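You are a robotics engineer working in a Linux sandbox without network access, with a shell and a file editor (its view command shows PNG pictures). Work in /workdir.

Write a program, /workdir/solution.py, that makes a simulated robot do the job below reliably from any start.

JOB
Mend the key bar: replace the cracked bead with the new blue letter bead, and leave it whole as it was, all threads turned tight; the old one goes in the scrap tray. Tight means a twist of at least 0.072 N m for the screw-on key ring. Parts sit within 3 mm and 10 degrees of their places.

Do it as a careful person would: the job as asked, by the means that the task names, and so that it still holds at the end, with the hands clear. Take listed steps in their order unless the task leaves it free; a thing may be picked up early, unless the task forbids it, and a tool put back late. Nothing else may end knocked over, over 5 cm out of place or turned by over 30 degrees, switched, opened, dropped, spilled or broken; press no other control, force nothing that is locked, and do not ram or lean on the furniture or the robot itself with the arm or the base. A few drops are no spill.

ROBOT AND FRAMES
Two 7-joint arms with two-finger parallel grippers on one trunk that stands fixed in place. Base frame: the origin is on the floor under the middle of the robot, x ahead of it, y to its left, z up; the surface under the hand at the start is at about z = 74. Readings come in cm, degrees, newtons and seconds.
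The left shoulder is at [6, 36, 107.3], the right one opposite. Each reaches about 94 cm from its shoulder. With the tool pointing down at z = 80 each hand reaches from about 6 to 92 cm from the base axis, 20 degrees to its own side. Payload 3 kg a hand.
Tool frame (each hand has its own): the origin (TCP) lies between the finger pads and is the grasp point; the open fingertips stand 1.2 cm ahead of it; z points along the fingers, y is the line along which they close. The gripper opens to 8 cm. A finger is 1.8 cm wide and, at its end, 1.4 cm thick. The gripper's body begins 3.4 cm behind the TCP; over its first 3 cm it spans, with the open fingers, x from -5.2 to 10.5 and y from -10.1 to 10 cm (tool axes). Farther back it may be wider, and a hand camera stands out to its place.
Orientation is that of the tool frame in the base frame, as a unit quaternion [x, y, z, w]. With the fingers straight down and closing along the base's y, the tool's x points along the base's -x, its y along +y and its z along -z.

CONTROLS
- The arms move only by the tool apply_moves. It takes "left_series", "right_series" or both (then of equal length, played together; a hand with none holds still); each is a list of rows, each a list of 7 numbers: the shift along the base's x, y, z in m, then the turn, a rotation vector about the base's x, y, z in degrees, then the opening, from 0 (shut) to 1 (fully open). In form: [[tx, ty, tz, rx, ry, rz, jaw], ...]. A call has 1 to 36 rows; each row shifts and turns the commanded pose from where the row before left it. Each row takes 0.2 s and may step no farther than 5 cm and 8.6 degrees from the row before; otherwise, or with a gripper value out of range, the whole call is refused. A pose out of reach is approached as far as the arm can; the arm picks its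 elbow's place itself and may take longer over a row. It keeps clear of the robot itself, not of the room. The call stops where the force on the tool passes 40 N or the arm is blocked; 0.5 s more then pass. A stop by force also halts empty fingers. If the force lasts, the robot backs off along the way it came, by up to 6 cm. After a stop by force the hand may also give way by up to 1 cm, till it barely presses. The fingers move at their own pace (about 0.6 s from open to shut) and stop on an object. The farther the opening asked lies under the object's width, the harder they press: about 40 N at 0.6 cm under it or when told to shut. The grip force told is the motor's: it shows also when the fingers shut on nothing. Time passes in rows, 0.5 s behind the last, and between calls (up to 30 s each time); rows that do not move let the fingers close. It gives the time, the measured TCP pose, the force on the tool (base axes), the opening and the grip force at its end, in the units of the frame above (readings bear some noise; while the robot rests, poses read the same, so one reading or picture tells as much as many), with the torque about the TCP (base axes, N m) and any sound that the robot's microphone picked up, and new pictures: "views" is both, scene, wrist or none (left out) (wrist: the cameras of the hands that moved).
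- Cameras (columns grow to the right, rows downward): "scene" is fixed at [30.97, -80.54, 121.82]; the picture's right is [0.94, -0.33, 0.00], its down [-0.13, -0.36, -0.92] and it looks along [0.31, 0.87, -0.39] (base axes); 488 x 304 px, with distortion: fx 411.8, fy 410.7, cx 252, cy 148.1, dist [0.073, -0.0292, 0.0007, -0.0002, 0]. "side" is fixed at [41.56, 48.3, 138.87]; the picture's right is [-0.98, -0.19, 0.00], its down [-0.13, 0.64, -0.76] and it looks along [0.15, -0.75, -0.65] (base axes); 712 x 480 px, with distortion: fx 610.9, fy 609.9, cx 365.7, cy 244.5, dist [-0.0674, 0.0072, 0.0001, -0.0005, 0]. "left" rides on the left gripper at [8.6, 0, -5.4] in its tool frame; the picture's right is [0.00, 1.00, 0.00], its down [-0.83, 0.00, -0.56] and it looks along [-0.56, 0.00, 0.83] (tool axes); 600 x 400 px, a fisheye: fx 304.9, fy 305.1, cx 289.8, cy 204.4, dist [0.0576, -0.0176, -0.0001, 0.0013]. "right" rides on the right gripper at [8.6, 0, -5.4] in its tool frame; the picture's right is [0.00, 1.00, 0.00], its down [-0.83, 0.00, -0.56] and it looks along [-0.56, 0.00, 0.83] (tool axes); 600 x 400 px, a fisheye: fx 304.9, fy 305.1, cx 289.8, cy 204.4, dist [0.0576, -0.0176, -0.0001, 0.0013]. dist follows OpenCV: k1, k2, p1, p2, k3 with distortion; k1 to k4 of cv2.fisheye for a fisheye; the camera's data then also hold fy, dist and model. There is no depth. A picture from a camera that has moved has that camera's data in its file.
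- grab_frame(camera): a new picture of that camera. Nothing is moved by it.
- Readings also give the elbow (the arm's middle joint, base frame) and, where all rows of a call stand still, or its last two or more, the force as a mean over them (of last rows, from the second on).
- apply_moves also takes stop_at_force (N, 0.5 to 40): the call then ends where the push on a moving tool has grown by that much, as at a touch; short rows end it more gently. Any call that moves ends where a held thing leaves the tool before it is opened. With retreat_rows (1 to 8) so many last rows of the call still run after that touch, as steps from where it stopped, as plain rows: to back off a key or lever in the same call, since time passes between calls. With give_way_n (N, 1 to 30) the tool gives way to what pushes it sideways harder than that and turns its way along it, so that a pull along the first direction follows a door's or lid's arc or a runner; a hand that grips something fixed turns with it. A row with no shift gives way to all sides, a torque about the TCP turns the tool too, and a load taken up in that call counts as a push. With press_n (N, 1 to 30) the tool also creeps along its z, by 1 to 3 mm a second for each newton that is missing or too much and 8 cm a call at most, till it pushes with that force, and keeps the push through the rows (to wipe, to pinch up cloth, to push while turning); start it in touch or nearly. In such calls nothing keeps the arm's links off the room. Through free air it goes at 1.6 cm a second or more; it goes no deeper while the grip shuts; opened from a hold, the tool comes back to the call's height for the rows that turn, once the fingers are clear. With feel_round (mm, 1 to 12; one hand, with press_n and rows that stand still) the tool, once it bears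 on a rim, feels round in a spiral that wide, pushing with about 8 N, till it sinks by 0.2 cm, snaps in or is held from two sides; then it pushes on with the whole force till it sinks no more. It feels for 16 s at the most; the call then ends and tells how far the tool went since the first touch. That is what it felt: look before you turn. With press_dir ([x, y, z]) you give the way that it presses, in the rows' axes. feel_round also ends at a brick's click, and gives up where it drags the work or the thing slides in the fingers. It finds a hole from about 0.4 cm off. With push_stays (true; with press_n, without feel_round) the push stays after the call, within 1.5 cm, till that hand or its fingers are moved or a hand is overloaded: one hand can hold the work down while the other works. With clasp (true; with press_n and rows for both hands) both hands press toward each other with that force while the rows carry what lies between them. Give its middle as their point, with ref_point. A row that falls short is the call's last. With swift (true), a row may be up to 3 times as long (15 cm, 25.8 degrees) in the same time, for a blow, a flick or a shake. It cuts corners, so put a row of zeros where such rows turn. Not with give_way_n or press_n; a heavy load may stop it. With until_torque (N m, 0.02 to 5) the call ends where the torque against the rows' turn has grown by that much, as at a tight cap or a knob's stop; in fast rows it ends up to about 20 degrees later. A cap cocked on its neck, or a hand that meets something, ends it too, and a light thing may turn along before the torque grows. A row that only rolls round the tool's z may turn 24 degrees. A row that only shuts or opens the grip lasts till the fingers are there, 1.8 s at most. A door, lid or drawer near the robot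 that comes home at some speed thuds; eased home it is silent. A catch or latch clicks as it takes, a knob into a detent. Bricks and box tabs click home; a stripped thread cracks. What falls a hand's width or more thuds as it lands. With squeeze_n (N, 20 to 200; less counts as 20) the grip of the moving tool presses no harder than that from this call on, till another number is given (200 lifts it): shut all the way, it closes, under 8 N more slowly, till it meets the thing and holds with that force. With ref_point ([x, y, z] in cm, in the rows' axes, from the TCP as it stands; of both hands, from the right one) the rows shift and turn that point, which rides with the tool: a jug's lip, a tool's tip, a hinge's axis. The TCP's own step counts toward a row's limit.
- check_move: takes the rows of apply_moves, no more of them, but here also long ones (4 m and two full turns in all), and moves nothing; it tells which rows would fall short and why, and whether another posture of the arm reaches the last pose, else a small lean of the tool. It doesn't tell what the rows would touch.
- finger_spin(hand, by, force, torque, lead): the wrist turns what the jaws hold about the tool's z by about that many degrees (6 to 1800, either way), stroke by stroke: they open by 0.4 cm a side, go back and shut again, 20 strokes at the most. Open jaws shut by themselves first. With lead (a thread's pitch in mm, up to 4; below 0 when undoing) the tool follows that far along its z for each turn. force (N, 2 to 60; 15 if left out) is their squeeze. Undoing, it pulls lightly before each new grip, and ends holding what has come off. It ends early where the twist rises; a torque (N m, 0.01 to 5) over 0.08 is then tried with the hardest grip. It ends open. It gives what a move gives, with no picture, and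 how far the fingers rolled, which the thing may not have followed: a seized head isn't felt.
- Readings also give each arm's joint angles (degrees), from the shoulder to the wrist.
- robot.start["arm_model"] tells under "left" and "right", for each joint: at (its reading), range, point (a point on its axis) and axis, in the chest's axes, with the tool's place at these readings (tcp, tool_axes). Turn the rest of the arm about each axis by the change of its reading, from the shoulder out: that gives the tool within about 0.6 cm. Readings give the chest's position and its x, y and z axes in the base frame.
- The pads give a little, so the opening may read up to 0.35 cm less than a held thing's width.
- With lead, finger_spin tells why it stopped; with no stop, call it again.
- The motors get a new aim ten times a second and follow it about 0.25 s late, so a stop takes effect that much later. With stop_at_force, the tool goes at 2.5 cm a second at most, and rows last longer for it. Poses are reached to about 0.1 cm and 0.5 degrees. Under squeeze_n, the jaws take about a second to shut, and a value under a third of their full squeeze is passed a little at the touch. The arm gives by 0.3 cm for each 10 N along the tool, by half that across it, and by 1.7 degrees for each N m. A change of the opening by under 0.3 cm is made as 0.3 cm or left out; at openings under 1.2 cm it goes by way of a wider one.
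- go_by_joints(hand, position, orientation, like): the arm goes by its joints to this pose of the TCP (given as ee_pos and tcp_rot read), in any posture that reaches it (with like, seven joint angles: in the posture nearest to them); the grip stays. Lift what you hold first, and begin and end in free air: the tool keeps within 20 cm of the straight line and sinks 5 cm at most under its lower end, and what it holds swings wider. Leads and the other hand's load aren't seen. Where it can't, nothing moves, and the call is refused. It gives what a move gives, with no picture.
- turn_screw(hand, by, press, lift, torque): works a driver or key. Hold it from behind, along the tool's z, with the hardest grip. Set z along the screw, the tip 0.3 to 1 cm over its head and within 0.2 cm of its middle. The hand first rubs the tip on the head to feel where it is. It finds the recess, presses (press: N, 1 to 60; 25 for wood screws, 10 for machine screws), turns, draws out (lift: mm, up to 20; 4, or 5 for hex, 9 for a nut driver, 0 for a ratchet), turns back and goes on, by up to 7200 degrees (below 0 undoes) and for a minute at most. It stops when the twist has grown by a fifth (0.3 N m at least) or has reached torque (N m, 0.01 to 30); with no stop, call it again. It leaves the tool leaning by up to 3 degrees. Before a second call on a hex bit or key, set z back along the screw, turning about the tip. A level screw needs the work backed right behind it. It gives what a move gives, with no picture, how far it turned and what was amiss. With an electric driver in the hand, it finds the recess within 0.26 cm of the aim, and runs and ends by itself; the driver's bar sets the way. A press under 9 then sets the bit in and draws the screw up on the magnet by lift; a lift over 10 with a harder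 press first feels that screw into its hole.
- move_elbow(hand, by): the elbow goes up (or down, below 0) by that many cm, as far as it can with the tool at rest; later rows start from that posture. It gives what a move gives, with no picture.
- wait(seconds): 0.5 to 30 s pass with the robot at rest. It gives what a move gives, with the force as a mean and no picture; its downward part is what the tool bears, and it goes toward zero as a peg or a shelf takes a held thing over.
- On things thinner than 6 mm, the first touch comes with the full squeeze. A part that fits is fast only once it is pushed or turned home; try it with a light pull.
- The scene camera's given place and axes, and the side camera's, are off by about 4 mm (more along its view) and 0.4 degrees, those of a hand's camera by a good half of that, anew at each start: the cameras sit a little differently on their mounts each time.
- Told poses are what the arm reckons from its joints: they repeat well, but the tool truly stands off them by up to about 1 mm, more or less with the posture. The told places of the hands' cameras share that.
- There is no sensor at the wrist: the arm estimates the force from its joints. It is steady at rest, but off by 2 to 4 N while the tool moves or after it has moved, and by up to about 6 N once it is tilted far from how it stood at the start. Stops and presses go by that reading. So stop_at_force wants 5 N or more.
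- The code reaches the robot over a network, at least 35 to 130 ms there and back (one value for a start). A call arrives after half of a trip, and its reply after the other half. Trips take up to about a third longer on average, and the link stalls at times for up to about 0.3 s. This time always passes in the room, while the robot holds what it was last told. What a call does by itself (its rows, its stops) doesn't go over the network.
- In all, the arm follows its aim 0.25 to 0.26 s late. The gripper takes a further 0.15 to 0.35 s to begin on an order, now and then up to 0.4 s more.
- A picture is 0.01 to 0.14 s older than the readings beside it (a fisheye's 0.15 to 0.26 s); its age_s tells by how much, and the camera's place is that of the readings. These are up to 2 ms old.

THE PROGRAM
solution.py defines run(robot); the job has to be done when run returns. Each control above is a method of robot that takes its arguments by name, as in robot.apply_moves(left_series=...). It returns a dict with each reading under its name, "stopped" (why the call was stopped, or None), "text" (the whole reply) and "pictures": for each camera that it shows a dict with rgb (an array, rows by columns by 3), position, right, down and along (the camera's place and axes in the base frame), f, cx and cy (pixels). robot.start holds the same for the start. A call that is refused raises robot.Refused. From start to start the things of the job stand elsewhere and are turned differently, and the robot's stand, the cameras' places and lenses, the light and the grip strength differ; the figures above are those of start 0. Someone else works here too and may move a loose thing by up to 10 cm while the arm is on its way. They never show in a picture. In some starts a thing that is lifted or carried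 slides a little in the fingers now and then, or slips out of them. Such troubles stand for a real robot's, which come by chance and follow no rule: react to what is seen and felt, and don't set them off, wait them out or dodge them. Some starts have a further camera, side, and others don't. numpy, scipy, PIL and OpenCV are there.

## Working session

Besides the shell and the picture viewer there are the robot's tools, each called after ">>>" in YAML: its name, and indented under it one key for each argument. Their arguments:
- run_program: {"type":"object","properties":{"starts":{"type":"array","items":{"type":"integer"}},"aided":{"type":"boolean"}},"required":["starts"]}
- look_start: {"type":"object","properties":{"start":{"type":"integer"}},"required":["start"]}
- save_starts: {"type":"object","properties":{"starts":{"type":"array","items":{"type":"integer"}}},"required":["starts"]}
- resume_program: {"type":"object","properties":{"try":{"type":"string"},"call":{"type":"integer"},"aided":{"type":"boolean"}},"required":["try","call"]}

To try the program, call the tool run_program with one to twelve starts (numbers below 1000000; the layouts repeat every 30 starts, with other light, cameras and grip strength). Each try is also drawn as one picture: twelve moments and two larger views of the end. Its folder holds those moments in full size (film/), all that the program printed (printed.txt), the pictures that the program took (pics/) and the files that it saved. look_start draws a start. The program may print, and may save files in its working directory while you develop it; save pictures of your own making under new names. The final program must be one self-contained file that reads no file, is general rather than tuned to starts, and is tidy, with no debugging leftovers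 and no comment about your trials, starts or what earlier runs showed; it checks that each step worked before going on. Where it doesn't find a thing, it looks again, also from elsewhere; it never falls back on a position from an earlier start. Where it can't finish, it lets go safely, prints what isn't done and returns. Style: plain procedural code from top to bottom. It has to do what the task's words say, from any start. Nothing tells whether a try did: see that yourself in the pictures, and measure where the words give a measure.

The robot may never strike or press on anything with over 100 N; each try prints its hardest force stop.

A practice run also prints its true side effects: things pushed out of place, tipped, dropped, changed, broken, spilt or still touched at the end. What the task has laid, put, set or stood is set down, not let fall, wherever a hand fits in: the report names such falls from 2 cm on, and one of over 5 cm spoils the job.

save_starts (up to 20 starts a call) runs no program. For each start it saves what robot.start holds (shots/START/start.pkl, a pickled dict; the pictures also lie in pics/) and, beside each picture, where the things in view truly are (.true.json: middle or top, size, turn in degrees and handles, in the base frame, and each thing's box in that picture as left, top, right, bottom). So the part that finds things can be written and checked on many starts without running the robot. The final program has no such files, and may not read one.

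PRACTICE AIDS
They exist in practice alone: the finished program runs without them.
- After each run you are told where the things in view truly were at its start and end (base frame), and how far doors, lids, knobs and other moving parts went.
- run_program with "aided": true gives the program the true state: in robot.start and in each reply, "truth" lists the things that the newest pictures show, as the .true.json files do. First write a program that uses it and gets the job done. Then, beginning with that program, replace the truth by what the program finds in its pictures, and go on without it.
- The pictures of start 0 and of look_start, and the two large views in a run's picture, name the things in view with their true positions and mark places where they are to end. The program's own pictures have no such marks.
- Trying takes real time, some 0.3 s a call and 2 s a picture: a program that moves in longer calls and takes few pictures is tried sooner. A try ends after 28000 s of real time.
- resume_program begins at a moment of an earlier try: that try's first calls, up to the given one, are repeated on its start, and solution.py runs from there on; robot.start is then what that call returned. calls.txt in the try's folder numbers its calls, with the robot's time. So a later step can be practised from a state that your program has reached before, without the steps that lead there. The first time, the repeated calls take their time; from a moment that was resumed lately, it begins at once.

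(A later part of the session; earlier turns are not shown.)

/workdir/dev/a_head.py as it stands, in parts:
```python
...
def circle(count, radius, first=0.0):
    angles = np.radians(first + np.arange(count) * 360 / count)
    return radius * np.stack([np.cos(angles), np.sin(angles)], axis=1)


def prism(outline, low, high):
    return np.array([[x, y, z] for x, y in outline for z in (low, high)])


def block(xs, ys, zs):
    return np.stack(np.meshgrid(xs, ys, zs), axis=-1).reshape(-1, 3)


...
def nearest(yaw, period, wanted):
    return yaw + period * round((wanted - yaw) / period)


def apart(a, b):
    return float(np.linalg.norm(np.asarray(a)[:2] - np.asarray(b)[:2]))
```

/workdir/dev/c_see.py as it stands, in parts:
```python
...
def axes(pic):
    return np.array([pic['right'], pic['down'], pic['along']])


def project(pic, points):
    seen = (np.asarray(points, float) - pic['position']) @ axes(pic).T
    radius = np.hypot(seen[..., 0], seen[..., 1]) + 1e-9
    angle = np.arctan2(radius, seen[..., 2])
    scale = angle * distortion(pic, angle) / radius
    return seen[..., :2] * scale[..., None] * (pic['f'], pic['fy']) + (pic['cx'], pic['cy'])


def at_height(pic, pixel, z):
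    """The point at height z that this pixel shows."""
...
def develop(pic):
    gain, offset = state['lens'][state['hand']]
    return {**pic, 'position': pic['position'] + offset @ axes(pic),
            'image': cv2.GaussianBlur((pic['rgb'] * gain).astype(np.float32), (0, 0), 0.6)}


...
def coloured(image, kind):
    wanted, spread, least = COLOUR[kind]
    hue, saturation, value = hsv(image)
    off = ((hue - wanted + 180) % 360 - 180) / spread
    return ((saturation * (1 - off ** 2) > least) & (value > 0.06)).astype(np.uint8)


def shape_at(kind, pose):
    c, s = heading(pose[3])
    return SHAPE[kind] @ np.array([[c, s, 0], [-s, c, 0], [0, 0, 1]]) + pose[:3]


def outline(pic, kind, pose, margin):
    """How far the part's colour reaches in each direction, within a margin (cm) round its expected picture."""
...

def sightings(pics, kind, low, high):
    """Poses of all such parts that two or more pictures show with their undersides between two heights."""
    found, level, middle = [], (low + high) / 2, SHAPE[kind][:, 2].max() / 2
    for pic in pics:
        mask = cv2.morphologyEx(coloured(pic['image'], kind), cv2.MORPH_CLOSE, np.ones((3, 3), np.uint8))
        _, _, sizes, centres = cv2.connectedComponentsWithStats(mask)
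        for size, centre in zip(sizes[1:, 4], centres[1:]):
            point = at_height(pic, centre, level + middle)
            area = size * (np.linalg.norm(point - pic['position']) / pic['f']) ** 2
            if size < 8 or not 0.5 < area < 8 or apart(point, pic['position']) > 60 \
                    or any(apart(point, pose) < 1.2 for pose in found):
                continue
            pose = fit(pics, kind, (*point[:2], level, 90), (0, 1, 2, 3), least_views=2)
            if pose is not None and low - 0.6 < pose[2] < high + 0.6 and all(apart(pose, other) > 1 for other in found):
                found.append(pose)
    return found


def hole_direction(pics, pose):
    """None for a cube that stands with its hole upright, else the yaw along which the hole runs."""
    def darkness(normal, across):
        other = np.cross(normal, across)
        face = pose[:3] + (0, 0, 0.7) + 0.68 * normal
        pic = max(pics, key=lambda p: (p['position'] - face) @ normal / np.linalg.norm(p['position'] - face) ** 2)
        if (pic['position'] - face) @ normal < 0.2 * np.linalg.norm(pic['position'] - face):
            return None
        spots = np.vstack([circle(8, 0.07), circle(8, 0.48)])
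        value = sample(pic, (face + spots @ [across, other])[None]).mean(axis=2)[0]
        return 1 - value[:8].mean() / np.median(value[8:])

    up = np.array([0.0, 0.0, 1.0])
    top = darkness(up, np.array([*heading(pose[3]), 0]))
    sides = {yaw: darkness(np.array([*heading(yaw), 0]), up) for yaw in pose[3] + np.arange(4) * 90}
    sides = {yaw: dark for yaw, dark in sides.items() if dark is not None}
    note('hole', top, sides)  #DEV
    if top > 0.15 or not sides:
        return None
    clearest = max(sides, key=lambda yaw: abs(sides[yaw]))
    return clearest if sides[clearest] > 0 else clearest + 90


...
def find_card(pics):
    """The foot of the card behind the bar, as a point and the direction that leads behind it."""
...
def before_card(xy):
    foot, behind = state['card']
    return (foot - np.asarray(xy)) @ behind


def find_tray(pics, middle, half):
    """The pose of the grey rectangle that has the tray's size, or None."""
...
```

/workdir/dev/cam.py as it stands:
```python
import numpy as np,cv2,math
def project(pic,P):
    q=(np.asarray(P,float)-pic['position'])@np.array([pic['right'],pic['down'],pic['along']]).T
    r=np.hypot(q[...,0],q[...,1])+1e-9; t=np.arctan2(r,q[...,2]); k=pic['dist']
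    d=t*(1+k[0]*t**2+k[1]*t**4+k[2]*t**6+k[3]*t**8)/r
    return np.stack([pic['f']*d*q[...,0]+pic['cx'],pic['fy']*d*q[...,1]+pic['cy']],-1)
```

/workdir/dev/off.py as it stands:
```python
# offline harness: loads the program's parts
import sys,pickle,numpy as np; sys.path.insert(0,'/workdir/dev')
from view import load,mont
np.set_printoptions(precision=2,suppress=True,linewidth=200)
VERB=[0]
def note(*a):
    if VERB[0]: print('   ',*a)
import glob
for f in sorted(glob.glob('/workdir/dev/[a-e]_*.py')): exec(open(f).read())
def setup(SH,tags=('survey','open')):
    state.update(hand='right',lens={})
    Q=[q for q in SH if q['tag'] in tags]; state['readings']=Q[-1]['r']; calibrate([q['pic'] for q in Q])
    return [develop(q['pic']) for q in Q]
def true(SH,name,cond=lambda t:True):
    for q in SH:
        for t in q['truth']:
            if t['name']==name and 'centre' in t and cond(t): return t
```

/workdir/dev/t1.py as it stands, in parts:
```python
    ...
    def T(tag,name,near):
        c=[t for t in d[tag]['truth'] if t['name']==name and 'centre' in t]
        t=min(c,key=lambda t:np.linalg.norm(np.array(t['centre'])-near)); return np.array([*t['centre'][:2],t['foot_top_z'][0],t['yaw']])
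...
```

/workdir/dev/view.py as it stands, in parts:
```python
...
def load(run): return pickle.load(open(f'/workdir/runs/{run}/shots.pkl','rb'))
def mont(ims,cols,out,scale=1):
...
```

```bash
cd /workdir; cat dev/vis.py dev/t3.py dev/view.py; cat dev/lib0.py dev/lib1.py
```

```text
import numpy as np,cv2,math
from scipy.optimize import least_squares
from cam import project
def ray(pic,uv):
    x=(np.asarray(uv,float)-[pic['cx'],pic['cy']])/[pic['f'],pic['fy']]
    d=np.linalg.norm(x,axis=-1)+1e-9; t=d.copy(); k=pic['dist']
    for _ in range(6): t=d/(1+k[0]*t**2+k[1]*t**4+k[2]*t**6+k[3]*t**8)
    q=np.concatenate([x*(np.sin(t)/d)[...,None],np.cos(t)[...,None]],-1)
    return q@np.array([pic['right'],pic['down'],pic['along']])
def on_plane(pic,uv,z):
    r=ray(pic,uv); return pic['position']+r*((z-pic['position'][2])/r[...,2])[...,None]
def pads(ims):
    """ims white balanced"""
    g=cv2.GaussianBlur(np.max([i.mean(2) for i in ims],0).astype(np.float32),(0,0),.8)
    out=[]
    for u in (157,423):
        w=g[275:380,u-45:u+45]
        lo=np.percentile(w,8); hi=np.percentile(w,65)
        m=cv2.morphologyEx((w<.6*lo+.4*hi).astype(np.uint8),cv2.MORPH_OPEN,np.ones((5,5),np.uint8))
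        n,l,st,c=cv2.connectedComponentsWithStats(m); k=1+np.argmax(st[1:,4])
        out.append([c[k][0]+u-45,c[k][1]+275,st[k,4]])
    return np.array(out)
HUE={'ring':(43,16,.36),'star':(336,20,.38),'red':(356,15,.45),'blue':(212,12,.5)}
def colour_mask(img,kind):
    h,w,s=HUE[kind]; q=cv2.cvtColor(np.maximum(img,1e-3).astype(np.float32),cv2.COLOR_RGB2HSV)
    return ((abs((q[...,0]-h+180)%360-180)<w)&(q[...,1]>s)&(q[...,2]>.07)).astype(np.uint8)
def circ(n,r,ph=0):
    a=np.arange(n)*2*np.pi/n+ph; return np.stack([r*np.cos(a),r*np.sin(a)],1)
def prism(xy,z0,z1): return np.array([[x,y,z] for x,y in xy for z in(z0,z1)])
def shapes(cr=.72,ch=1.2,rz=2.7,rr=1.22,rw=.18,sr=1.25,sh=.9,ce=.7,rd=.06):
    cube=np.array([np.array([x,y,z])*(ce-rd*(1-np.eye(3)[k]))+[0,0,.7] for x in(-1,1) for y in(-1,1) for z in(-1,1) for k in range(3)])
    tor=np.array([[(rr+a)*c,b,rz+(rr+a)*s] for c,s in circ(28,1) for a,b in circ(8,rw)])
    return {'ring':np.vstack([prism(circ(20,cr),0,ch),tor]),'star':prism(circ(5,sr),0,sh),'red':cube,'blue':cube}
SHAPE=shapes()
DIRS=circ(24,1)
def placed(kind,q):
    c,s=math.cos(math.radians(q[3])),math.sin(math.radians(q[3]))
    return SHAPE[kind]@np.array([[c,s,0],[-s,c,0],[0,0,1]])+q[:3]
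def outline(pic,kind,q):
    uv=project(pic,placed(kind,q)); c=uv.mean(0); size=np.ptp(uv,axis=0).max()
    lo=np.maximum(c-size*1.2,0).astype(int); hi=np.minimum(c+size*1.2,[600,400]).astype(int)
    if (hi-lo<8).any(): return None
    crop=cv2.resize(cv2.GaussianBlur(pic['img'][lo[1]:hi[1],lo[0]:hi[0]],(0,0),.6),None,fx=3,fy=3,interpolation=cv2.INTER_CUBIC)
    m=cv2.morphologyEx(colour_mask(crop,kind),cv2.MORPH_OPEN,np.ones((5,5),np.uint8))
    n,l,st,ce=cv2.connectedComponentsWithStats(cv2.dilate(m,np.ones((9,9),np.uint8)))
    if n<2: return None
    k=1+np.argmax(st[1:,4]/(1+(np.linalg.norm(ce[1:]/3+lo-c,axis=1)/size*2)**2))
    p=(np.argwhere((l==k)&(m>0))[:,::-1]-1)/3+lo
    return (p@DIRS.T).max(0)
def resid(views,kind,q):
    P=placed(kind,q)
    return np.concatenate([(project(p,P)@DIRS.T).max(0)-s for p,s in views])
def fit(views,kind,q,free=(0,1,3),yaws=(0,)):
    q=np.array(q,float); free=list(free); best=None
    def f(x):
        r=q.copy(); r[free]=x; return resid(views,kind,r)
    for y in yaws:
        x0=(q+[0,0,0,y])[free]
        s=least_squares(f,x0,loss='soft_l1',f_scale=.7,x_scale=np.array([.1,.1,.1,5])[free],diff_step=None)
        if best is None or s.cost<best.cost: best=s
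    q[free]=best.x
    return q,float(np.sqrt(np.mean(best.fun**2)))
CAM=dict(position=np.array([8.6,0,-5.4]),right=np.array([0,1.,0]),down=np.array([-.8285,0,-.56]),along=np.array([-.56,0,.8285]),f=304.9,fy=305.1,cx=289.8,cy=204.4,dist=np.array([0.0576,-0.0176,-0.0001,0.0013]))
def mount(pd,ref):
    P=np.array([[ref[0],-ref[1],ref[2]],[ref[0],ref[1],ref[2]]]); A=np.array([CAM['right'],CAM['down'],CAM['along']])
    return least_squares(lambda o:(project({**CAM,'position':CAM['position']+o@A},P)-pd[:,:2]).ravel(),[0,0,0.]).x
def fixed(pic,off,g):
    return {**pic,'position':pic['position']+off@np.array([pic['right'],pic['down'],pic['along']]),'img':(pic['rgb']*g).astype(np.float32)}
def sample(pic,P):
    uv=project(pic,P).astype(np.float32)
    return cv2.remap(cv2.GaussianBlur(pic['img'],(0,0),.6),uv[...,0],uv[...,1],cv2.INTER_LINEAR)
def side_offset(pic,xy,z0,z1,half=1.3):
    side=pic['right']*[1,1,0]; side=side/np.linalg.norm(side)
    t=np.arange(-half,half+.001,.02); z=np.linspace(z0,z1,30)
    P=np.array([xy[0],xy[1],0])+t[None,:,None]*side+z[:,None,None]*[0,0,1.]
    q=cv2.cvtColor(np.maximum(sample(pic,P),1e-3),cv2.COLOR_RGB2HSV)
    m=(abs((q[...,0]-245+180)%360-180)>75)&(q[...,1]>.36)
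    rows=[(t[r].min()+t[r].max())/2 for r in m if r.sum()>6 and not(r[0] or r[-1])]
    return side[:2],np.median(rows) if len(rows)>5 else np.nan,len(rows),np.std(rows)
import sys; sys.path.insert(0,'dev')
from view import *; from vis import *; import vis
from scipy.sparse import lil_matrix
np.set_printoptions(precision=3,suppress=True,linewidth=200)
D=pickle.load(open('dev/t1.pkl','rb'))
def cal(V,off): return [({**p,'position':p['position']+off@np.array([p['right'],p['down'],p['along']])},o) for p,o in V]
L=[]
for s,(pd,items) in D.items():
    off=mount(pd,[.3,4.35,.3])
    for kind,tags,q,V in items:
        V=[v for v in V if fit(cal([v],off),kind,q)[1]<5]
        if V: L.append((s,kind,q,V,tags))
names='cr ch rz rr rw sr sh ce rd'.split()
g0=np.array([.3,4.35,.3,.72,1.2,2.6,1.2,.17,1.2,.9,.68,.1,0,0])
def f(x,split=False):
    vis.SHAPE.update(shapes(*x[3:12])); offs={s:mount(D[s][0],x[:3]) for s in D}; R=[]
    for i,(s,kind,q,V,_) in enumerate(L):
        e=x[14+3*i:17+3*i]; r=q+[e[0],e[1],0,e[2]]
        R.append(np.concatenate([resid(cal(V,offs[s]),kind,r)-x[12]*(kind=='ring')-x[13]*(kind!='ring'),e[:2]/.06*1.5]))
    return R if split else np.concatenate(R)
x0=np.concatenate([g0,np.zeros(3*len(L))]); R=f(x0,1); J=lil_matrix((sum(map(len,R)),len(x0))); k=0
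for i,r in enumerate(R): J[k:k+len(r),:14]=1; J[k:k+len(r),14+3*i:17+3*i]=1; k+=len(r)
s=least_squares(f,x0,jac_sparsity=J,loss='soft_l1',f_scale=.7,x_scale='jac',max_nfev=40)
x=s.x; print(x[:3],dict(zip(names,x[3:12].round(3))),x[12:14])
R=f(x,1)
for i,(s,kind,q,V,tags) in enumerate(L): print(s,kind,len(V),x[14+3*i:17+3*i].round(2),'%.2f'%np.sqrt(np.mean(R[i]**2)),end=' | ' if kind!='blue' else '\n')
print([mount(D[s][0],x[:3]).round(2) for s in D])
import pickle,sys,numpy as np,cv2
def load(run): return pickle.load(open(f'/workdir/runs/{run}/shots.pkl','rb'))
def mont(ims,cols,out,scale=1):
    ims=[cv2.resize(i,None,fx=scale,fy=scale,interpolation=cv2.INTER_CUBIC if scale>1 else cv2.INTER_AREA) for i in ims]
    h=max(i.shape[0] for i in ims); w=max(i.shape[1] for i in ims); n=-(-len(ims)//cols)
    M=np.zeros((n*h,cols*w,3),np.uint8)
    for k,i in enumerate(ims):
        if i.ndim==2: i=np.dstack([i]*3)
        M[k//cols*h:k//cols*h+i.shape[0],k%cols*w:k%cols*w+i.shape[1]]=i
    cv2.imwrite(out,M[:,:,::-1])
import numpy as np, cv2, math, pickle
from scipy.spatial.transform import Rotation as Rot
np.set_printoptions(precision=3, suppress=True, linewidth=160)
S = {}
def init(robot):
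    S['robot']=robot; S['r']=robot.start; S['jaw']={h:min(1,robot.start[h+'_finger_gap']/8) for h in('left','right')}
def pose(h='right'):
    r=S['r']; return np.array(r[h+'_ee_pos'],float), Rot.from_quat(r[h+'_tcp_rot'])
DOWN=Rot.from_quat([0,1,0,0])
def ori(yaw=0,lean=0):
    return Rot.from_euler('z',yaw,degrees=True)*Rot.from_euler('y',-lean,degrees=True)*DOWN
def show(tag,h='right'):
    r=S['r']; p,R=pose(h)
    e=(R*DOWN.inv()).as_euler('ZYX',degrees=True)
    print(f"{tag}: t{r['clock']} p{p} ypr{e.round(1)} F{r[h+'_wrist_force']} T{r[h+'_wrist_torque']} gap{r[h+'_finger_gap']} gf{r[h+'_grip_force']} st={r['stopped']}")
def call(name,**k):
    r=getattr(S['robot'],name)(**k); S['r']={**S['r'],**r}; return r
def rows(rw,h='right',**k):
    rw=[[float(x) for x in a] for a in rw]
    S['jaw'][h]=rw[-1][6]
    return call('apply_moves',**{h+'_series':rw},**k)
def go(p,R=None,jaw=None,h='right',step=3.0,rstep=8,**k):
    p0,R0=pose(h)
    if R is None: R=R0
    if jaw is None: jaw=S['jaw'][h]
    d=np.array(p,float)-p0; v=(R*R0.inv()).as_rotvec(degrees=True)
    n=max(1,math.ceil(np.linalg.norm(d)/step),math.ceil(np.linalg.norm(v)/rstep))
    rw=[[*(d/n/100),*(v/n),jaw]]*n
    while len(rw)>36:
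        rows(rw[:36],h); rw=rw[36:]
    return rows(rw,h,**k)
def jaw(j,h='right',**k):
    return rows([[0,0,0,0,0,0,j]],h,**k)
def snap(c='right'):
    r=S['robot'].grab_frame(camera=c); return r
def truth(r,names=None):
    for t in r.get('truth',[]) if isinstance(r.get('truth',[]),list) else r['truth']['things']:
        if names is None or t['name'] in names: print('   ',t['name'],t.get('centre'),t.get('yaw'),t.get('tilt'),t.get('foot_top_z'))
def extra(r):
    return [l for l in r['text'].split('\n') if not l.startswith(('left_','right_','chest','right joints','left joints','clock','stopped'))]
def roll(deg,j,dz=0,per=22.5,**k):
    n=math.ceil(abs(deg)/per)
    return rows([[0,0,dz/100/n,0,0,deg/n,j]]*n,**k)
def tr(r,K):
    o=''
    for t in r['truth']:
        if t['name'] in K and 'centre' in t: o+=f" {t['name'][:6]}{t['centre']} y{t['yaw']} t{t['tilt']} z{t['foot_top_z'][0]}"
    return o
def sh(tag,h='right'):
    r=S['r']; p,R=pose(h)
    e=(R*DOWN.inv()).as_euler('ZYX',degrees=True)
    print(f"{tag}: t{r['clock']} {p} yaw{e[0]:.1f} Fz{r[h+'_wrist_force'][2]} Tz{r[h+'_wrist_torque'][2]} g{r[h+'_finger_gap']}/{r[h+'_grip_force']} {r['stopped'] or ''} {extra(r) or ''}")
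LOG=open('log.txt','w'); SH=[]
def log(*a): print(*a,file=LOG,flush=True)
C={}
def Rof(y): return ori(y)
def cinit(h):
    p,R=pose(h); y=(R*DOWN.inv()).as_euler('ZYX',degrees=True)[0]
    if h in C: y+=360*round((C[h][1]-y)/360)
    C[h]=[p,y,R]
def mv(path,h='right',**k):
    """path: list of (p|None,yaw|None,jaw|None,step)"""
    rw=[]; p0,y0,R0=C[h]; j0=S['jaw'][h]
    for p,y,j,step in path:
        p=p0 if p is None else np.array(p,float); y=y0 if y is None else y; j=j0 if j is None else j
        d=p-p0; pure=np.linalg.norm(d)<0.06
        fix=(ori(y0)*R0.inv()).as_rotvec(degrees=True)
        n=max(1,math.ceil(np.linalg.norm(d)/step),math.ceil(abs(y-y0)/(22.5 if pure else 8)))
        if np.linalg.norm(fix)>1e-3: rw.append([0,0,0,*fix,j0])
        rw+=[[*(d/n/100),0,0,(y-y0)/n,j]]*n
        p0,y0,j0,R0=p,y,j,ori(y)
    C[h]=[p0,y0,R0]
    while len(rw)>36:
        r=rows(rw[:36],h); rw=rw[36:]
        if r['stopped']: break
    else: r=rows(rw,h,**k)
    if r['stopped'] or extra(r): log('  STOP',r['stopped'],extra(r))
    if r['stopped']: cinit(h)
    return r
def st(tag):
    r=S['r']; p,R=pose(); log(f"{tag}: t{r['clock']} {p} F{r['right_wrist_force']} g{r['right_finger_gap']}/{r['right_grip_force']}")
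def shot(tag,c='right'):
    r=snap(c); S['T']=r['truth']
    SH.append(dict(tag=tag,pic=r['pictures'][c],truth=r['truth'],r={k:v for k,v in S['r'].items() if k not in('pictures','truth','text','arm_model')}))
    pickle.dump(SH,open('shots.pkl','wb')); st(tag)
def find(name,near,rad=12):
    c=[t for t in S['T'] if t['name']==name and 'centre' in t and np.linalg.norm(np.array(t['centre'])-near)<rad]
    return min(c,key=lambda t:np.linalg.norm(np.array(t['centre'])-near)) if c else None
def tl(name,near):
    t=find(name,near); log('    ',name,t and (t['centre'],t['yaw'],t['tilt'],t['foot_top_z'][0])); return t
def fine(p,tol=0.03):
    for i in range(3):
        e=np.array(p)-pose()[0]
        if np.linalg.norm(e[:2])<tol: break
        mv([(C['right'][0]+e+[0,0,.1],None,None,1),(C['right'][0]+e,None,None,1)])
    log('   fine',i,np.array(p)-pose()[0])
def V(xy,z): return np.array([xy[0],xy[1],z])
```

```bash
cd /workdir; cat dev/e7.py; python3 -c "
import json
d=json.load(open('shots/0/pics/'+sorted(__import__('os').listdir('shots/0/pics'))[2])) if 0 else None
import glob; print(glob.glob('shots/0/*')+glob.glob('shots/0/pics/*'))"
```

```text
LOG=open('log.txt','w'); SH=[]
def log(*a): print(*a,file=LOG,flush=True)
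C={}
def Rof(y): return ori(y)
def cinit(h):
    p,R=pose(h); y=(R*DOWN.inv()).as_euler('ZYX',degrees=True)[0]
    if h in C: y+=360*round((C[h][1]-y)/360)
    C[h]=[p,y,R]
def mv(path,h='right',**k):
    """path: list of (p|None,yaw|None,jaw|None,step)"""
    rw=[]; p0,y0,R0=C[h]; j0=S['jaw'][h]
    for p,y,j,step in path:
        p=p0 if p is None else np.array(p,float); y=y0 if y is None else y; j=j0 if j is None else j
        d=p-p0; pure=np.linalg.norm(d)<0.06
        fix=(ori(y0)*R0.inv()).as_rotvec(degrees=True)
        n=max(1,math.ceil(np.linalg.norm(d)/step),math.ceil(abs(y-y0)/(22.5 if pure else 8)))
        if np.linalg.norm(fix)>1e-3: rw.append([0,0,0,*fix,j0])
        rw+=[[*(d/n/100),0,0,(y-y0)/n,j]]*n
        p0,y0,j0,R0=p,y,j,ori(y)
    C[h]=[p0,y0,R0]
    while len(rw)>36:
        r=rows(rw[:36],h); rw=rw[36:]
        if r['stopped']: break
    else: r=rows(rw,h,**k)
    if r['stopped'] or extra(r): log('  STOP',r['stopped'],extra(r))
    if r['stopped']: cinit(h)
    return r
def st(tag):
    r=S['r']; p,R=pose(); log(f"{tag}: t{r['clock']} {p} F{r['right_wrist_force']} g{r['right_finger_gap']}/{r['right_grip_force']}")
def shot(tag,c='right'):
    r=snap(c); S['T']=r['truth']
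    SH.append(dict(tag=tag,pic=r['pictures'][c],truth=r['truth'],r={k:v for k,v in S['r'].items() if k not in('pictures','truth','text','arm_model')}))
    pickle.dump(SH,open('shots.pkl','wb')); st(tag)
def find(name,near,rad=12):
    c=[t for t in S['T'] if t['name']==name and 'centre' in t and np.linalg.norm(np.array(t['centre'])-near)<rad]
    return min(c,key=lambda t:np.linalg.norm(np.array(t['centre'])-near)) if c else None
def tl(name,near):
    t=find(name,near); log('    ',name,t and (t['centre'],t['yaw'],t['tilt'],t['foot_top_z'][0])); return t
def fine(p,tol=0.03):
    for i in range(3):
        e=np.array(p)-pose()[0]
        if np.linalg.norm(e[:2])<tol: break
        mv([(C['right'][0]+e+[0,0,.1],None,None,1),(C['right'][0]+e,None,None,1)])
    log('   fine',i,np.array(p)-pose()[0])
def V(xy,z): return np.array([xy[0],xy[1],z])
def run(robot):
    init(robot); cinit('left'); cinit('right'); S['T']=T=robot.start['truth']
    B=np.array([t for t in T if t['name']=='cracked bead'][0]['centre'])[:2]
    N=[t for t in T if t['name']=='letter bead' and t['centre'][2]<77][0]
    tray=np.array([t for t in T if t['name']=='scrap tray' and 'top' in t][0]['top'])
    bo=[t for t in T if t['name']=='felt bead board'][0]
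    mv([([42,36,112],None,None,4)],'left')
    mv([(V(B+[-6,0],104),0,1,4)]); shot('survey')
    mv([(V(B+[-8,0],94),0,1,4)]); shot('open')
    mv([(None,None,0,4)]); shot('shut')
    mv([(V(B,93),0,.45,4)]); shot('bar0')
    mv([(None,90,None,4)]); shot('bar90')
    spots=[]
    for d in (12,13,14,15,16,17,18):
        for a in sorted(range(90,271,5),key=lambda a:abs(a-180)):
            q=B+d*np.array([math.cos(math.radians(a)),math.sin(math.radians(a))])
            l=Rot.from_euler('z',-bo['yaw'],degrees=True).apply(V(q-bo['centre'][:2],0))
            if abs(l).max()<13 or np.linalg.norm(q-tray[:2])<10 or np.linalg.norm(q-N['centre'][:2])<5.5 or any(np.linalg.norm(q-s)<5.5 for s in spots): continue
            spots.append(q)
    log('spots',spots[:3])
    mv([(V(B,87.6),None,None,2),(None,None,0,1)]); shot('capgrip')
    z=87.6
    mv([(V(B,z),180,0,1)])
    for i in range(6):
        pa=[]
        for k in range(2):
            z+=0.035 if z<87.95 else 0
            pa+=[(None,None,.45,1),(None,0,None,1),(None,None,0,1),(V(B,z),180,None,1)]
        mv(pa); st('undo%d'%i)
    shot('undone'); tl('screw-on key ring',V(B,88))
    mv([(V(B,z+0.5),None,None,.5)]); shot('ringup'); tl('screw-on key ring',V(B,88)); tl('bead bar',V(B,81))
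    mv([(V(B,90),None,None,1),(None,94,None,1)]); shot('ringup2'); t=tl('screw-on key ring',V(B,90))
    off={'screw-on key ring':90-t['foot_top_z'][0]}
    Y=94; held={}
    def park(name,q,zs):
        mv([(V(B,91),None,None,1.5),(V(q,91),None,None,3),(V(q,zs+off[name]+1),None,None,3)]); shot('over '+name); t=tl(name,pose()[0])
        mv([(V(q,zs+off[name]-0.3),None,None,.5)],stop_at_force=6); st('down')
        held[name]=pose()[0]
        mv([(None,None,.45,1),(V(q,81),None,None,2)]); shot('parked '+name); tl(name,V(q,75))
    def take(name,zb):
        off[name]=1.45
        mv([(V(pose()[0],92),None,None,3),(V(B,92),Y,.45,3),(V(B,89),None,None,3)]); shot('rod '+name)
        fine(V(B,89))
        mv([(V(C['right'][0],zb+off[name]),None,None,2),(None,None,0,1)]); shot('grip '+name)
        mv([(V(C['right'][0],89),None,None,.7)]); shot('lifted '+name); tl(name,pose()[0]); tl('bead bar',V(B,81))
    park('screw-on key ring',spots[0],74)
    take('star bead',85.1); park('star bead',spots[1],74)
    take('letter bead',83.7); park('letter bead',spots[2],74)
    take('cracked bead',82.3); park('cracked bead',tray[:2]+[-1,-1.5],74.4)
    def fetch(name,q,zb,zs=74,o=1.45,y=None):
        for i in range(3):
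            mv([(V(pose()[0],92),None,None,3),(V(q,92),Y,.45,3),(V(q,81),None,None,3)] if name!='new' else [(V(pose()[0],92),None,None,3),(V(q,92),Y,.45,3)])
            shot('look '+name); t=tl(name if name!='new' else 'letter bead',V(q,75))
            if t is None: return
            m=np.linalg.norm(t['centre'][:2]-q); q=np.array(t['centre'][:2])
            if m<0.6: break
            log('MOVED',m)
        yy=Y
        if name=='new':
            yy=min([t['yaw']+90*k for k in range(-3,6) if -80<t['yaw']+90*k<200],key=lambda a:abs((a-math.degrees(math.atan2(*(B-q)[::-1]))+180)%360-180))
            mv([(None,yy,None,3),(V(q,80),None,None,3)]); shot('look2 new'); t=tl('letter bead',V(q,75)); q=np.array(t['centre'][:2]); zs=t['foot_top_z'][0]; name='letter bead'
        else:
            if np.linalg.norm(q-held[name][:2])<0.3: q=held[name][:2]
        mv([(V(q,zs+o+.3),None,None,2)]); fine(V(q,zs+o+.3))
        mv([(V(C['right'][0],zs+o),None,None,2),(None,None,0,1)]); shot('regrip '+name); tl(name,pose()[0])
        mv([(V(q,91),None,None,3),(V(B,91),Y,None,3),(V(B,86.7+o+.25),None,None,2)]); fine(V(B,86.7+o+.25))
        shot('aim '+name); tl(name,pose()[0]); tl('bead bar',V(B,81))
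        r=mv([(V(C['right'][0],86.7+o-.3),None,None,.3)],stop_at_force=7); shot('enter '+name); tl(name,pose()[0]);tl('bead bar',V(B,81))
        if zb is None: return True
        if r['stopped']: return
        mv([(V(C['right'][0],zb+o+.05),None,None,.7)],stop_at_force=8); shot('seated '+name); tl(name,pose()[0])
        mv([(None,None,.45,1),(V(B,89.5),None,None,2)]); shot('left '+name); tl(name,V(B,zb+.6))
        return True
    ok=fetch('new',np.array(N['centre'][:2]),82.3) and fetch('letter bead',spots[2],83.7) and fetch('star bead',spots[1],85.1) and fetch('screw-on key ring',spots[0],None,o=1.6)
    if not ok: print('failed'); return
    z=86.4+1.6-.1
    mv([(None,180,None,1),(V(C['right'][0],z),None,None,.3)]); st('press')
    b=C['right'][0][:2]
    for i in range(9):
        z-=0.035
        mv([(V(b,z),0,None,1),(None,None,.45,1),(None,180,None,1),(None,None,0,1)]); st('on%d'%i)
        if i%2==0: shot('on'); tl('screw-on key ring',V(B,88))
    for i in range(6):
        r=call('finger_spin',hand='right',by=180,lead=.7,force=30,torque=.12); log(r['stopped'],extra(r)); cinit('right'); S['jaw']['right']=.3
        shot('spin'); tl('screw-on key ring',V(B,88))
        if r['stopped']: break
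        mv([(None,None,.45,1),(V(B,87.6),None,None,1),(None,C['right'][1]+180,None,1)])
    mv([(None,None,.45,1),(V(B,94),None,None,2)]); shot('end'); print('done')
['shots/0/start.pkl', 'shots/0/pics', 'shots/0/pics/000_scene.png', 'shots/0/pics/000_left.json', 'shots/0/pics/000_left.png', 'shots/0/pics/000_side.true.json', 'shots/0/pics/000_scene.json', 'shots/0/pics/000_scene.true.json', 'shots/0/pics/000_right.true.json', 'shots/0/pics/000_right.png', 'shots/0/pics/000_left.true.json', 'shots/0/pics/000_side.json', 'shots/0/pics/000_right.json', 'shots/0/pics/000_side.png']
```

```bash
cd /workdir; cat > dev/t6.py <<'EOF'
exec(open('/workdir/dev/off.py').read())
ims=[]
for s in (60,66,71,76,77,84):
    SH=load(f'010_start{s}'); P=setup(SH)
    B=np.array(true(SH,'cracked bead')['centre']); N=true(SH,'letter bead',lambda t:t['centre'][2]<77)
    for kind,c in (('ring',[*B[:2],88]),('blue',N['centre'])):
      for p in P:
        u,v=project(p,np.array(c)).astype(int)
        im=np.clip(p['image']*150,0,255).astype(np.uint8); im=cv2.copyMakeBorder(im,400,400,400,400,0); m=cv2.copyMakeBorder(coloured(p['image'],kind),400,400,400,400,0)
        a=cv2.resize(im[v+375:v+425,u+375:u+425],None,fx=3,fy=3,interpolation=cv2.INTER_CUBIC); mm=cv2.resize(m[v+375:v+425,u+375:u+425],None,fx=3,fy=3,interpolation=cv2.INTER_NEAREST)
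        a[cv2.morphologyEx(mm,cv2.MORPH_GRADIENT,np.ones((2,2),np.uint8))>0]=(0,255,0)
        ims.append(a)
mont(ims,8,'v/a.png')
EOF
python3 dev/t6.py
```

```text
(no output)
```

View /workdir/v/a.png

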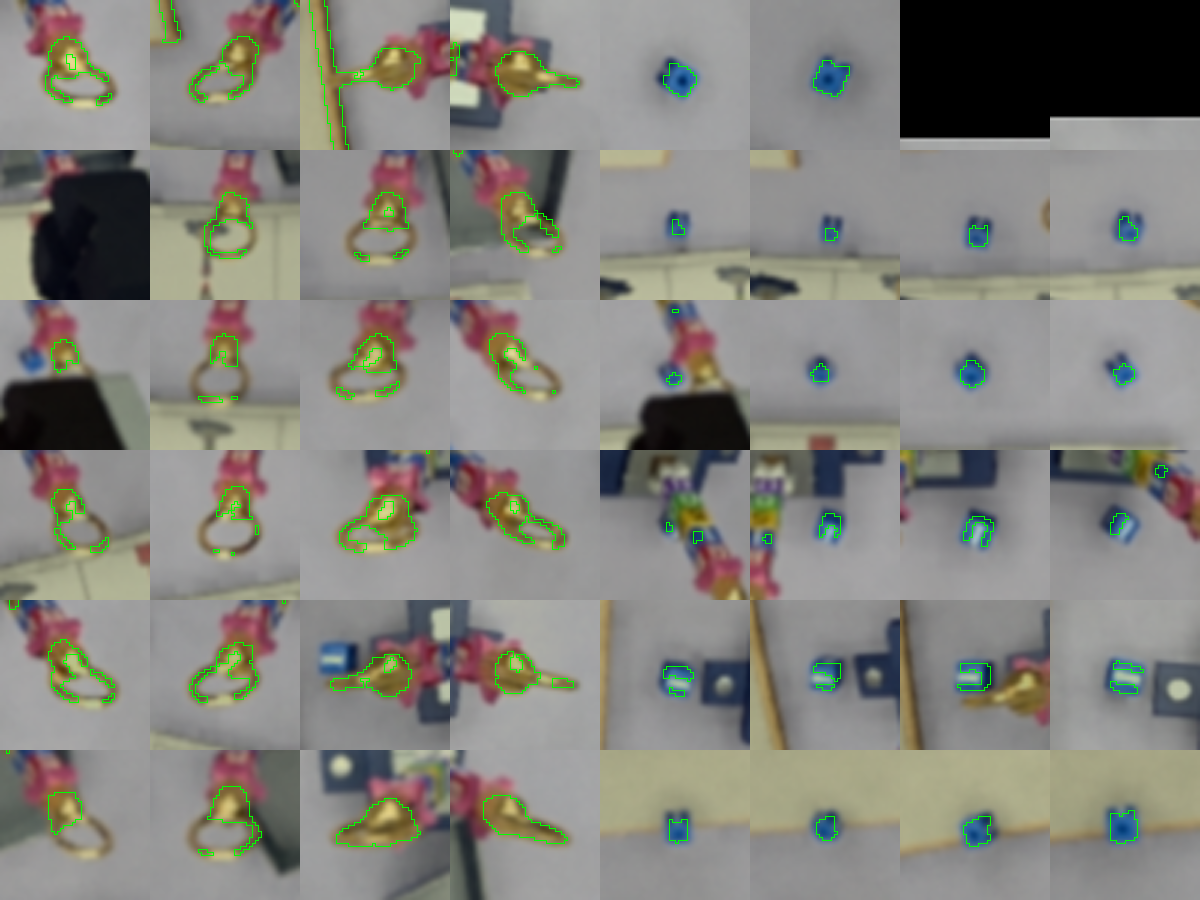

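```bash
cd /workdir; python3 - <<'EOF'
import re
s=open('dev/c_see.py').read()
a=s.index('def sightings'); b=s.index('def hole_direction')
s=s[:a]+'''def sightings(pics, kind, z):
    """Places at height z where several pictures agree on a spot of the part's colour, the best seen first."""
    spots = []
    for index, pic in enumerate(pics):
        mask = cv2.morphologyEx(coloured(pic['image'], kind), cv2.MORPH_CLOSE, np.ones((5, 5), np.uint8))
        _, _, sizes, centres = cv2.connectedComponentsWithStats(mask)
        for size, centre in zip(sizes[1:, 4], centres[1:]):
            point = at_height(pic, centre, z)
            area = size * (np.linalg.norm(point - pic['position']) / pic['f']) ** 2
            if size >= 6 and 0.25 < area < 9 and apart(point, pic['position']) < 60:
                spots.append((index, point[:2]))
    groups = [{index: other for index, other in spots if apart(other, point) < 1.3} for _, point in spots]
    places = []
    for group in sorted(groups, key=len, reverse=True):
        place = np.mean(list(group.values()), axis=0)
        if len(group) >= min(2, len(pics)) and all(apart(place, other) > 2 for other in places):
            places.append(place)
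    return places


'''+s[b:]
open('dev/c_see.py','w').write(s)
EOF
cat > dev/t5.py <<'EOF'
exec(open('/workdir/dev/off.py').read())
for s in (60,63,66,71,74,76,77,64,69,84):
    SH=load(f'010_start{s}'); P=setup(SH); t0=time.time()
    B=np.array(true(SH,'cracked bead')['centre']); N=true(SH,'letter bead',lambda t:t['centre'][2]<77); T=true(SH,'scrap tray'); L=true(SH,'leaflet')
    state['rod']=B[:2]
    o=f"{s} star {[r-B[:2] for r in sightings(P,'star',85.5)]} ring {[r-B[:2] for r in sightings(P,'ring',87.3)]}"
    o+=f" new {[r-N['centre'][:2] for r in sightings(P,'blue',75.2)]}"
    t=find_tray(P,B[:2]+(0,3),28); o+=f" tray {t if t is None else t-[*T['centre'][:2],74.4,nearest(T['yaw'],180,t[3])]} {state['misfit']:.2f}"
    state['card']=find_card(P)
    if L: o+=f" card {before_card(L['centre'][:2]):.1f} {math.degrees(math.atan2(*state['card'][1][::-1]))-L['yaw']-90:.0f}"
    print(o.replace('array',''),f'{time.time()-t0:.1f}s')
EOF
python3 dev/t5.py; cat dev/t1.py
```

```text
60 star [([-0.56,  0.34])] ring [([21.98,  4.57]), ([-0.06, -0.05]), ([26.36,  1.25])] new [([-0.1 ,  0.03])] tray [0. 0. 0. 0.] 0.95 card -9.2 -1 0.2s
63 star [([-0.55, -0.12])] ring [([ 0.28, -0.24]), ([ 13.44, -17.17]), ([22.14, -7.16])] new [([-0.39, -0.17])] tray [-0.2 -0.1  0.   2. ] 0.89 card -8.5 0 0.2s
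66 star [([-0.77, -0.11])] ring [([0.08, 0.08]), ([22.2 , -4.12])] new [([-0.23, -0.01])] tray [-0.05  0.1   0.    2.  ] 0.66 card -8.5 1 0.2s
71 star [([-0.98, -0.5 ])] ring [([-0.7 , -0.45]), ([25.1 , -4.82])] new [([-0.72, -0.52])] tray [-0.5 -0.5  0.   0. ] 0.81 card -9.6 -1 0.2s
74 star [([-0.95, -0.39])] ring [([-0.36, -0.36]), ([22.09,  0.81])] new [([-0.63, -0.34])] tray [-0.25 -0.25  0.    0.  ] 0.79 card -9.3 -1 0.2s
76 star [([-0.76, -0.39])] ring [([-0.25, -0.08]), ([23.43,  7.11]), ([30.44,  3.75])] new [([-0.26,  0.14])] tray [-0.25 -0.25  0.    0.  ] 0.81 card -8.9 1 0.2s
77 star [([-0.39, -0.05])] ring [([-0.01, -0.21]), ([25.71, 11.41])] new [([-0.16, -0.01])] tray [ 0.   -0.25  0.    0.  ] 0.95 card -9.3 0 0.2s
64 star [([-1.01, -0.15])] ring [([-0.1 , -0.01]), ([23.78,  8.23])] new [([0.26, 0.06]), ([-17.1 , -57.65])] tray [-0.25 -0.25  0.    0.  ] 0.75 0.2s
69 star [([-0.7, -0.1])] ring [([-0.08, -0.12]), ([18.61,  7.35])] new [([-0.16, -0.05]), ([7.35, 0.75])] tray [ 0.05  0.05  0.   -2.  ] 0.89 card -8.7 2 0.2s
84 star [([-0.51, -0.38])] ring [([-0.15, -0.09]), ([26.51,  4.83]), ([32.61,  0.63])] new [([ 0.31, -0.26]), ([-10.82,  21.8 ]), ([-10.73,  16.07]), ([15.58,  3.92])] tray [-0.05 -0.05  0.    1.  ] 0.77 card -9.0 1 0.2s
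import sys; sys.path.insert(0,'dev')
from view import *; from vis import *; import vis
np.set_printoptions(precision=2,suppress=True,linewidth=200)
D={}
for s in (2,32,5,35,7,37,19,25,26,15):
    SH=load(f'009_start{s}'); d={}
    for q in SH: d.setdefault(q['tag'],q)
    g=1/np.median(d['survey']['pic']['rgb'][20:280,200:400].reshape(-1,3),0)
    pd=pads([d[t]['pic']['rgb']*g for t in('survey','open')])
    items=[]
    def T(tag,name,near):
        c=[t for t in d[tag]['truth'] if t['name']==name and 'centre' in t]
        t=min(c,key=lambda t:np.linalg.norm(np.array(t['centre'])-near)); return np.array([*t['centre'][:2],t['foot_top_z'][0],t['yaw']])
    def item(kind,name,tags):
        tags=[t for t in tags if t in d]
        q=T(tags[0],name,np.array(d[tags[0]]['r']['right_ee_pos'])-[0,0,5.5])
        if kind=='star': q[3]+=90
        V=[]
        for t in tags:
            p=fixed(d[t]['pic'],np.zeros(3),g); o=outline(p,kind,q); del p['img'],p['rgb']
            if o is not None: V.append((p,o))
        items.append((kind,tags,q,V))
    item('ring','screw-on key ring',['bar0','bar90','survey'])
    item('ring','screw-on key ring',['parked screw-on key ring','parked star bead'])
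    item('star','star bead',['parked star bead'])
    item('red','letter bead',['parked letter bead'])
    item('blue','letter bead',['look2 new','look new'])
    D[s]=(pd,items)
pickle.dump(D,open('dev/t1.pkl','wb'))
ref=[.3,4.35,.3]
for s,(pd,items) in D.items():
    off=mount(pd,ref); print(s,'off',off)
    for kind,tags,q,V in items:
        V=[({**p,'position':p['position']+off@np.array([p['right'],p['down'],p['along']])},o) for p,o in V]
        print('   ',kind,*[f"{fit([v],kind,q)[0]-q} {fit([v],kind,q)[1]:.2f}" for v in V]) if s in(2,35,7) else 0
```

```bash
cd /workdir; cat > dev/t7.py <<'EOF'
exec(open('/workdir/dev/off.py').read())
from scipy.sparse import lil_matrix
FRINGE=0
L=[]; PADS={}
for s in (2,32,5,35,7,37,19,25,26,15):
    SH=load(f'009_start{s}'); d={}
    for q in SH: d.setdefault(q['tag'],q)
    setup(SH); PADS[s]=state['lens']['right'][1]
    def T(tag,name,near):
        c=[t for t in d[tag]['truth'] if t['name']==name and 'centre' in t]
        t=min(c,key=lambda t:np.linalg.norm(np.array(t['centre'])-near)); return np.array([*t['centre'][:2],t['foot_top_z'][0],t['yaw']])
    def item(kind,name,tags):
        tags=[t for t in tags if t in d]
        q=T(tags[0],name,np.array(d[tags[0]]['r']['right_ee_pos'])-[0,0,5.5])
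        if kind=='star': q[3]+=180
        V=[]
        for t in tags:
            p=develop(d[t]['pic']); o=outline(p,kind,q,.4); del p['image'],p['rgb']
            if o is not None: V.append((p,o))
        if V: L.append((s,kind,q,V,tags))
    item('ring','screw-on key ring',['bar0','bar90'])
    item('ring','screw-on key ring',['parked screw-on key ring','parked star bead'])
    item('star','star bead',['parked star bead'])
    item('red','letter bead',['parked letter bead'])
    item('blue','letter bead',['look2 new','look new'])
def shapes(cr,ch,rz,rr,rw,sr,sl,sh,ce,rd):
    cube=np.vstack([block((-1, 1), (-1, 1), (-1, 1)) * (ce - rd * (1 - axis)) for axis in np.eye(3)]) + (0, 0, 0.7)
    hoop=np.array([[(rr + a) * c, b, rz + (rr + a) * s] for c, s in circle(28, 1) for a, b in circle(8, rw)])
    return {'ring': np.vstack([prism(circle(20, cr), 0, ch), hoop]),'star': prism(circle(5, sr, -90), sl, sh), 'red': cube, 'blue': cube}
names='cr ch rz rr rw sr sl sh ce rd'.split()
g0=np.array([0,0,0,.72,1.2,2.6,1.2,.17,1.25,0.1,.7,.7,.1,.8,.8,.8]); n=len(g0)
def f(x,split=False):
    SHAPE.update(shapes(*x[3:13])); R=[]
    for i,(s,kind,q,V,_) in enumerate(L):
        e=x[n+3*i:n+3+3*i]; P=shape_at(kind,q+[e[0],e[1],0,e[2]])
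        R.append(np.concatenate([(project({**p,'position':p['position']+x[:3]@axes(p)},P)@COMPASS.T).max(0)-o-x[13+{'ring':0,'star':1}.get(kind,2)] for p,o in V]+[e[:2]/.06*1.5]))
    return R if split else np.concatenate(R)
x0=np.concatenate([g0,np.zeros(3*len(L))])
for i,l in enumerate(L):
    if l[1]=='star':
        x0[n+3*i+2]=min(range(-36,36,6),key=lambda y:np.abs(f(np.where(np.arange(len(x0))==n+3*i+2,y,x0),1)[i]).sum())
R=f(x0,1); J=lil_matrix((sum(map(len,R)),len(x0))); k=0
for i,r in enumerate(R): J[k:k+len(r),:n]=1; J[k:k+len(r),n+3*i:n+3+3*i]=1; k+=len(r)
s=least_squares(f,x0,jac_sparsity=J,loss='soft_l1',f_scale=.7,x_scale='jac',max_nfev=40)
x=s.x; print(x[:3].round(3).tolist(),{k:round(float(v),3) for k,v in zip(names,x[3:13])},x[13:n])
R=f(x,1)
for i,(s,kind,q,V,tags) in enumerate(L): print(s,kind[0:2],len(V),x[n+3*i:n+3+3*i].round(2),'%.1f'%np.percentile(abs(R[i]),75),end=' | ' if kind!='blue' else '\n')
EOF
python3 dev/t7.py
```

```text
[-0.044, 0.031, 0.04] {'cr': 0.624, 'ch': 1.375, 'rz': 2.541, 'rr': 1.171, 'rw': 0.131, 'sr': 1.201, 'sl': 0.177, 'sh': 0.611, 'ce': 0.752, 'rd': 0.165} [-0.87 -1.2   2.06]
2 ri 2 [0.15 0.02 4.51] 1.3 | 2 ri 2 [ 0.09 -0.   -0.42] 1.1 | 2 st 1 [ 0.02 -0.1  -0.62] 0.5 | 2 re 1 [ 0.04 -0.   -0.35] 0.4 | 2 bl 2 [ 0.05 -0.09  0.86] 0.9
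32 ri 2 [0.05 0.14 6.3 ] 2.4 | 32 ri 2 [-0.11  0.07  0.57] 1.9 | 32 st 1 [-0.14 -0.03  0.22] 0.8 | 32 re 1 [-0.1  -0.03  1.02] 0.7 | 32 bl 2 [-0.03  0.02  2.44] 0.7
5 ri 2 [-0.    0.08 -0.43] 1.5 | 5 ri 2 [-0.02  0.1   0.73] 1.9 | 5 st 1 [-0.13  0.08  0.34] 0.6 | 5 re 1 [ 0.02 -0.02  1.04] 0.5 | 5 bl 2 [ 0.03 -0.04 -0.32] 0.6
35 ri 2 [-0.03  0.04 -1.32] 1.6 | 35 ri 2 [-0.05 -0.08  2.08] 0.9 | 35 st 1 [-0.07 -0.1  -0.04] 0.7 | 35 re 1 [-0.01 -0.06  0.29] 0.5 | 35 bl 2 [-0.07 -0.02 -0.89] 0.8
7 ri 2 [-0.    0.02 -3.41] 1.0 | 7 ri 1 [ 0.06 -0.02  0.07] 0.8 | 7 st 1 [-0.05  0.03 -1.66] 0.9 | 7 re 1 [ 0.1  -0.04 -0.96] 0.9 | 7 bl 2 [-0.11 -0.09  0.8 ] 0.8
37 ri 2 [ 0.05  0.1  -0.48] 0.8 | 37 ri 1 [ 0.09 -0.05  0.14] 0.5 | 37 st 1 [-0.04  0.04 -0.54] 0.9 | 37 re 1 [ 0.05 -0.15  1.44] 0.5 | 37 bl 2 [-0.02 -0.05  0.76] 1.2
19 ri 2 [0.09 0.17 1.01] 1.1 | 19 ri 2 [-0.    0.13 -0.7 ] 1.6 | 19 st 1 [-0.06  0.13 -0.51] 0.9 | 19 re 1 [0.1  0.04 0.88] 0.5 | 19 bl 2 [ 0.16 -0.01  1.51] 1.1
25 ri 2 [0.11 0.02 5.26] 1.7 | 25 ri 2 [-0.01 -0.06  1.1 ] 0.9 | 25 st 1 [-0.05 -0.17  0.88] 0.6 | 25 re 1 [ 0.02 -0.15 -0.63] 0.4 | 25 bl 2 [-0.01  0.01  0.97] 1.1
26 ri 2 [0.13 0.16 4.83] 1.3 | 26 ri 2 [ 0.07  0.1  -0.47] 1.5 | 26 st 1 [-0.    0.03  1.2 ] 0.5 | 26 re 1 [0.12 0.09 0.79] 0.3 | 26 bl 2 [0.19 0.1  2.78] 1.3
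15 ri 2 [ 0.14  0.09 -1.76] 1.7 | 15 ri 2 [ 0.1  -0.01 -0.25] 0.9 | 15 st 1 [ 0.09 -0.13 -0.73] 0.7 | 15 re 1 [ 0.24 -0.17 -0.19] 0.4 | 15 bl 2 [0.16 0.05 0.04] 1.2
```

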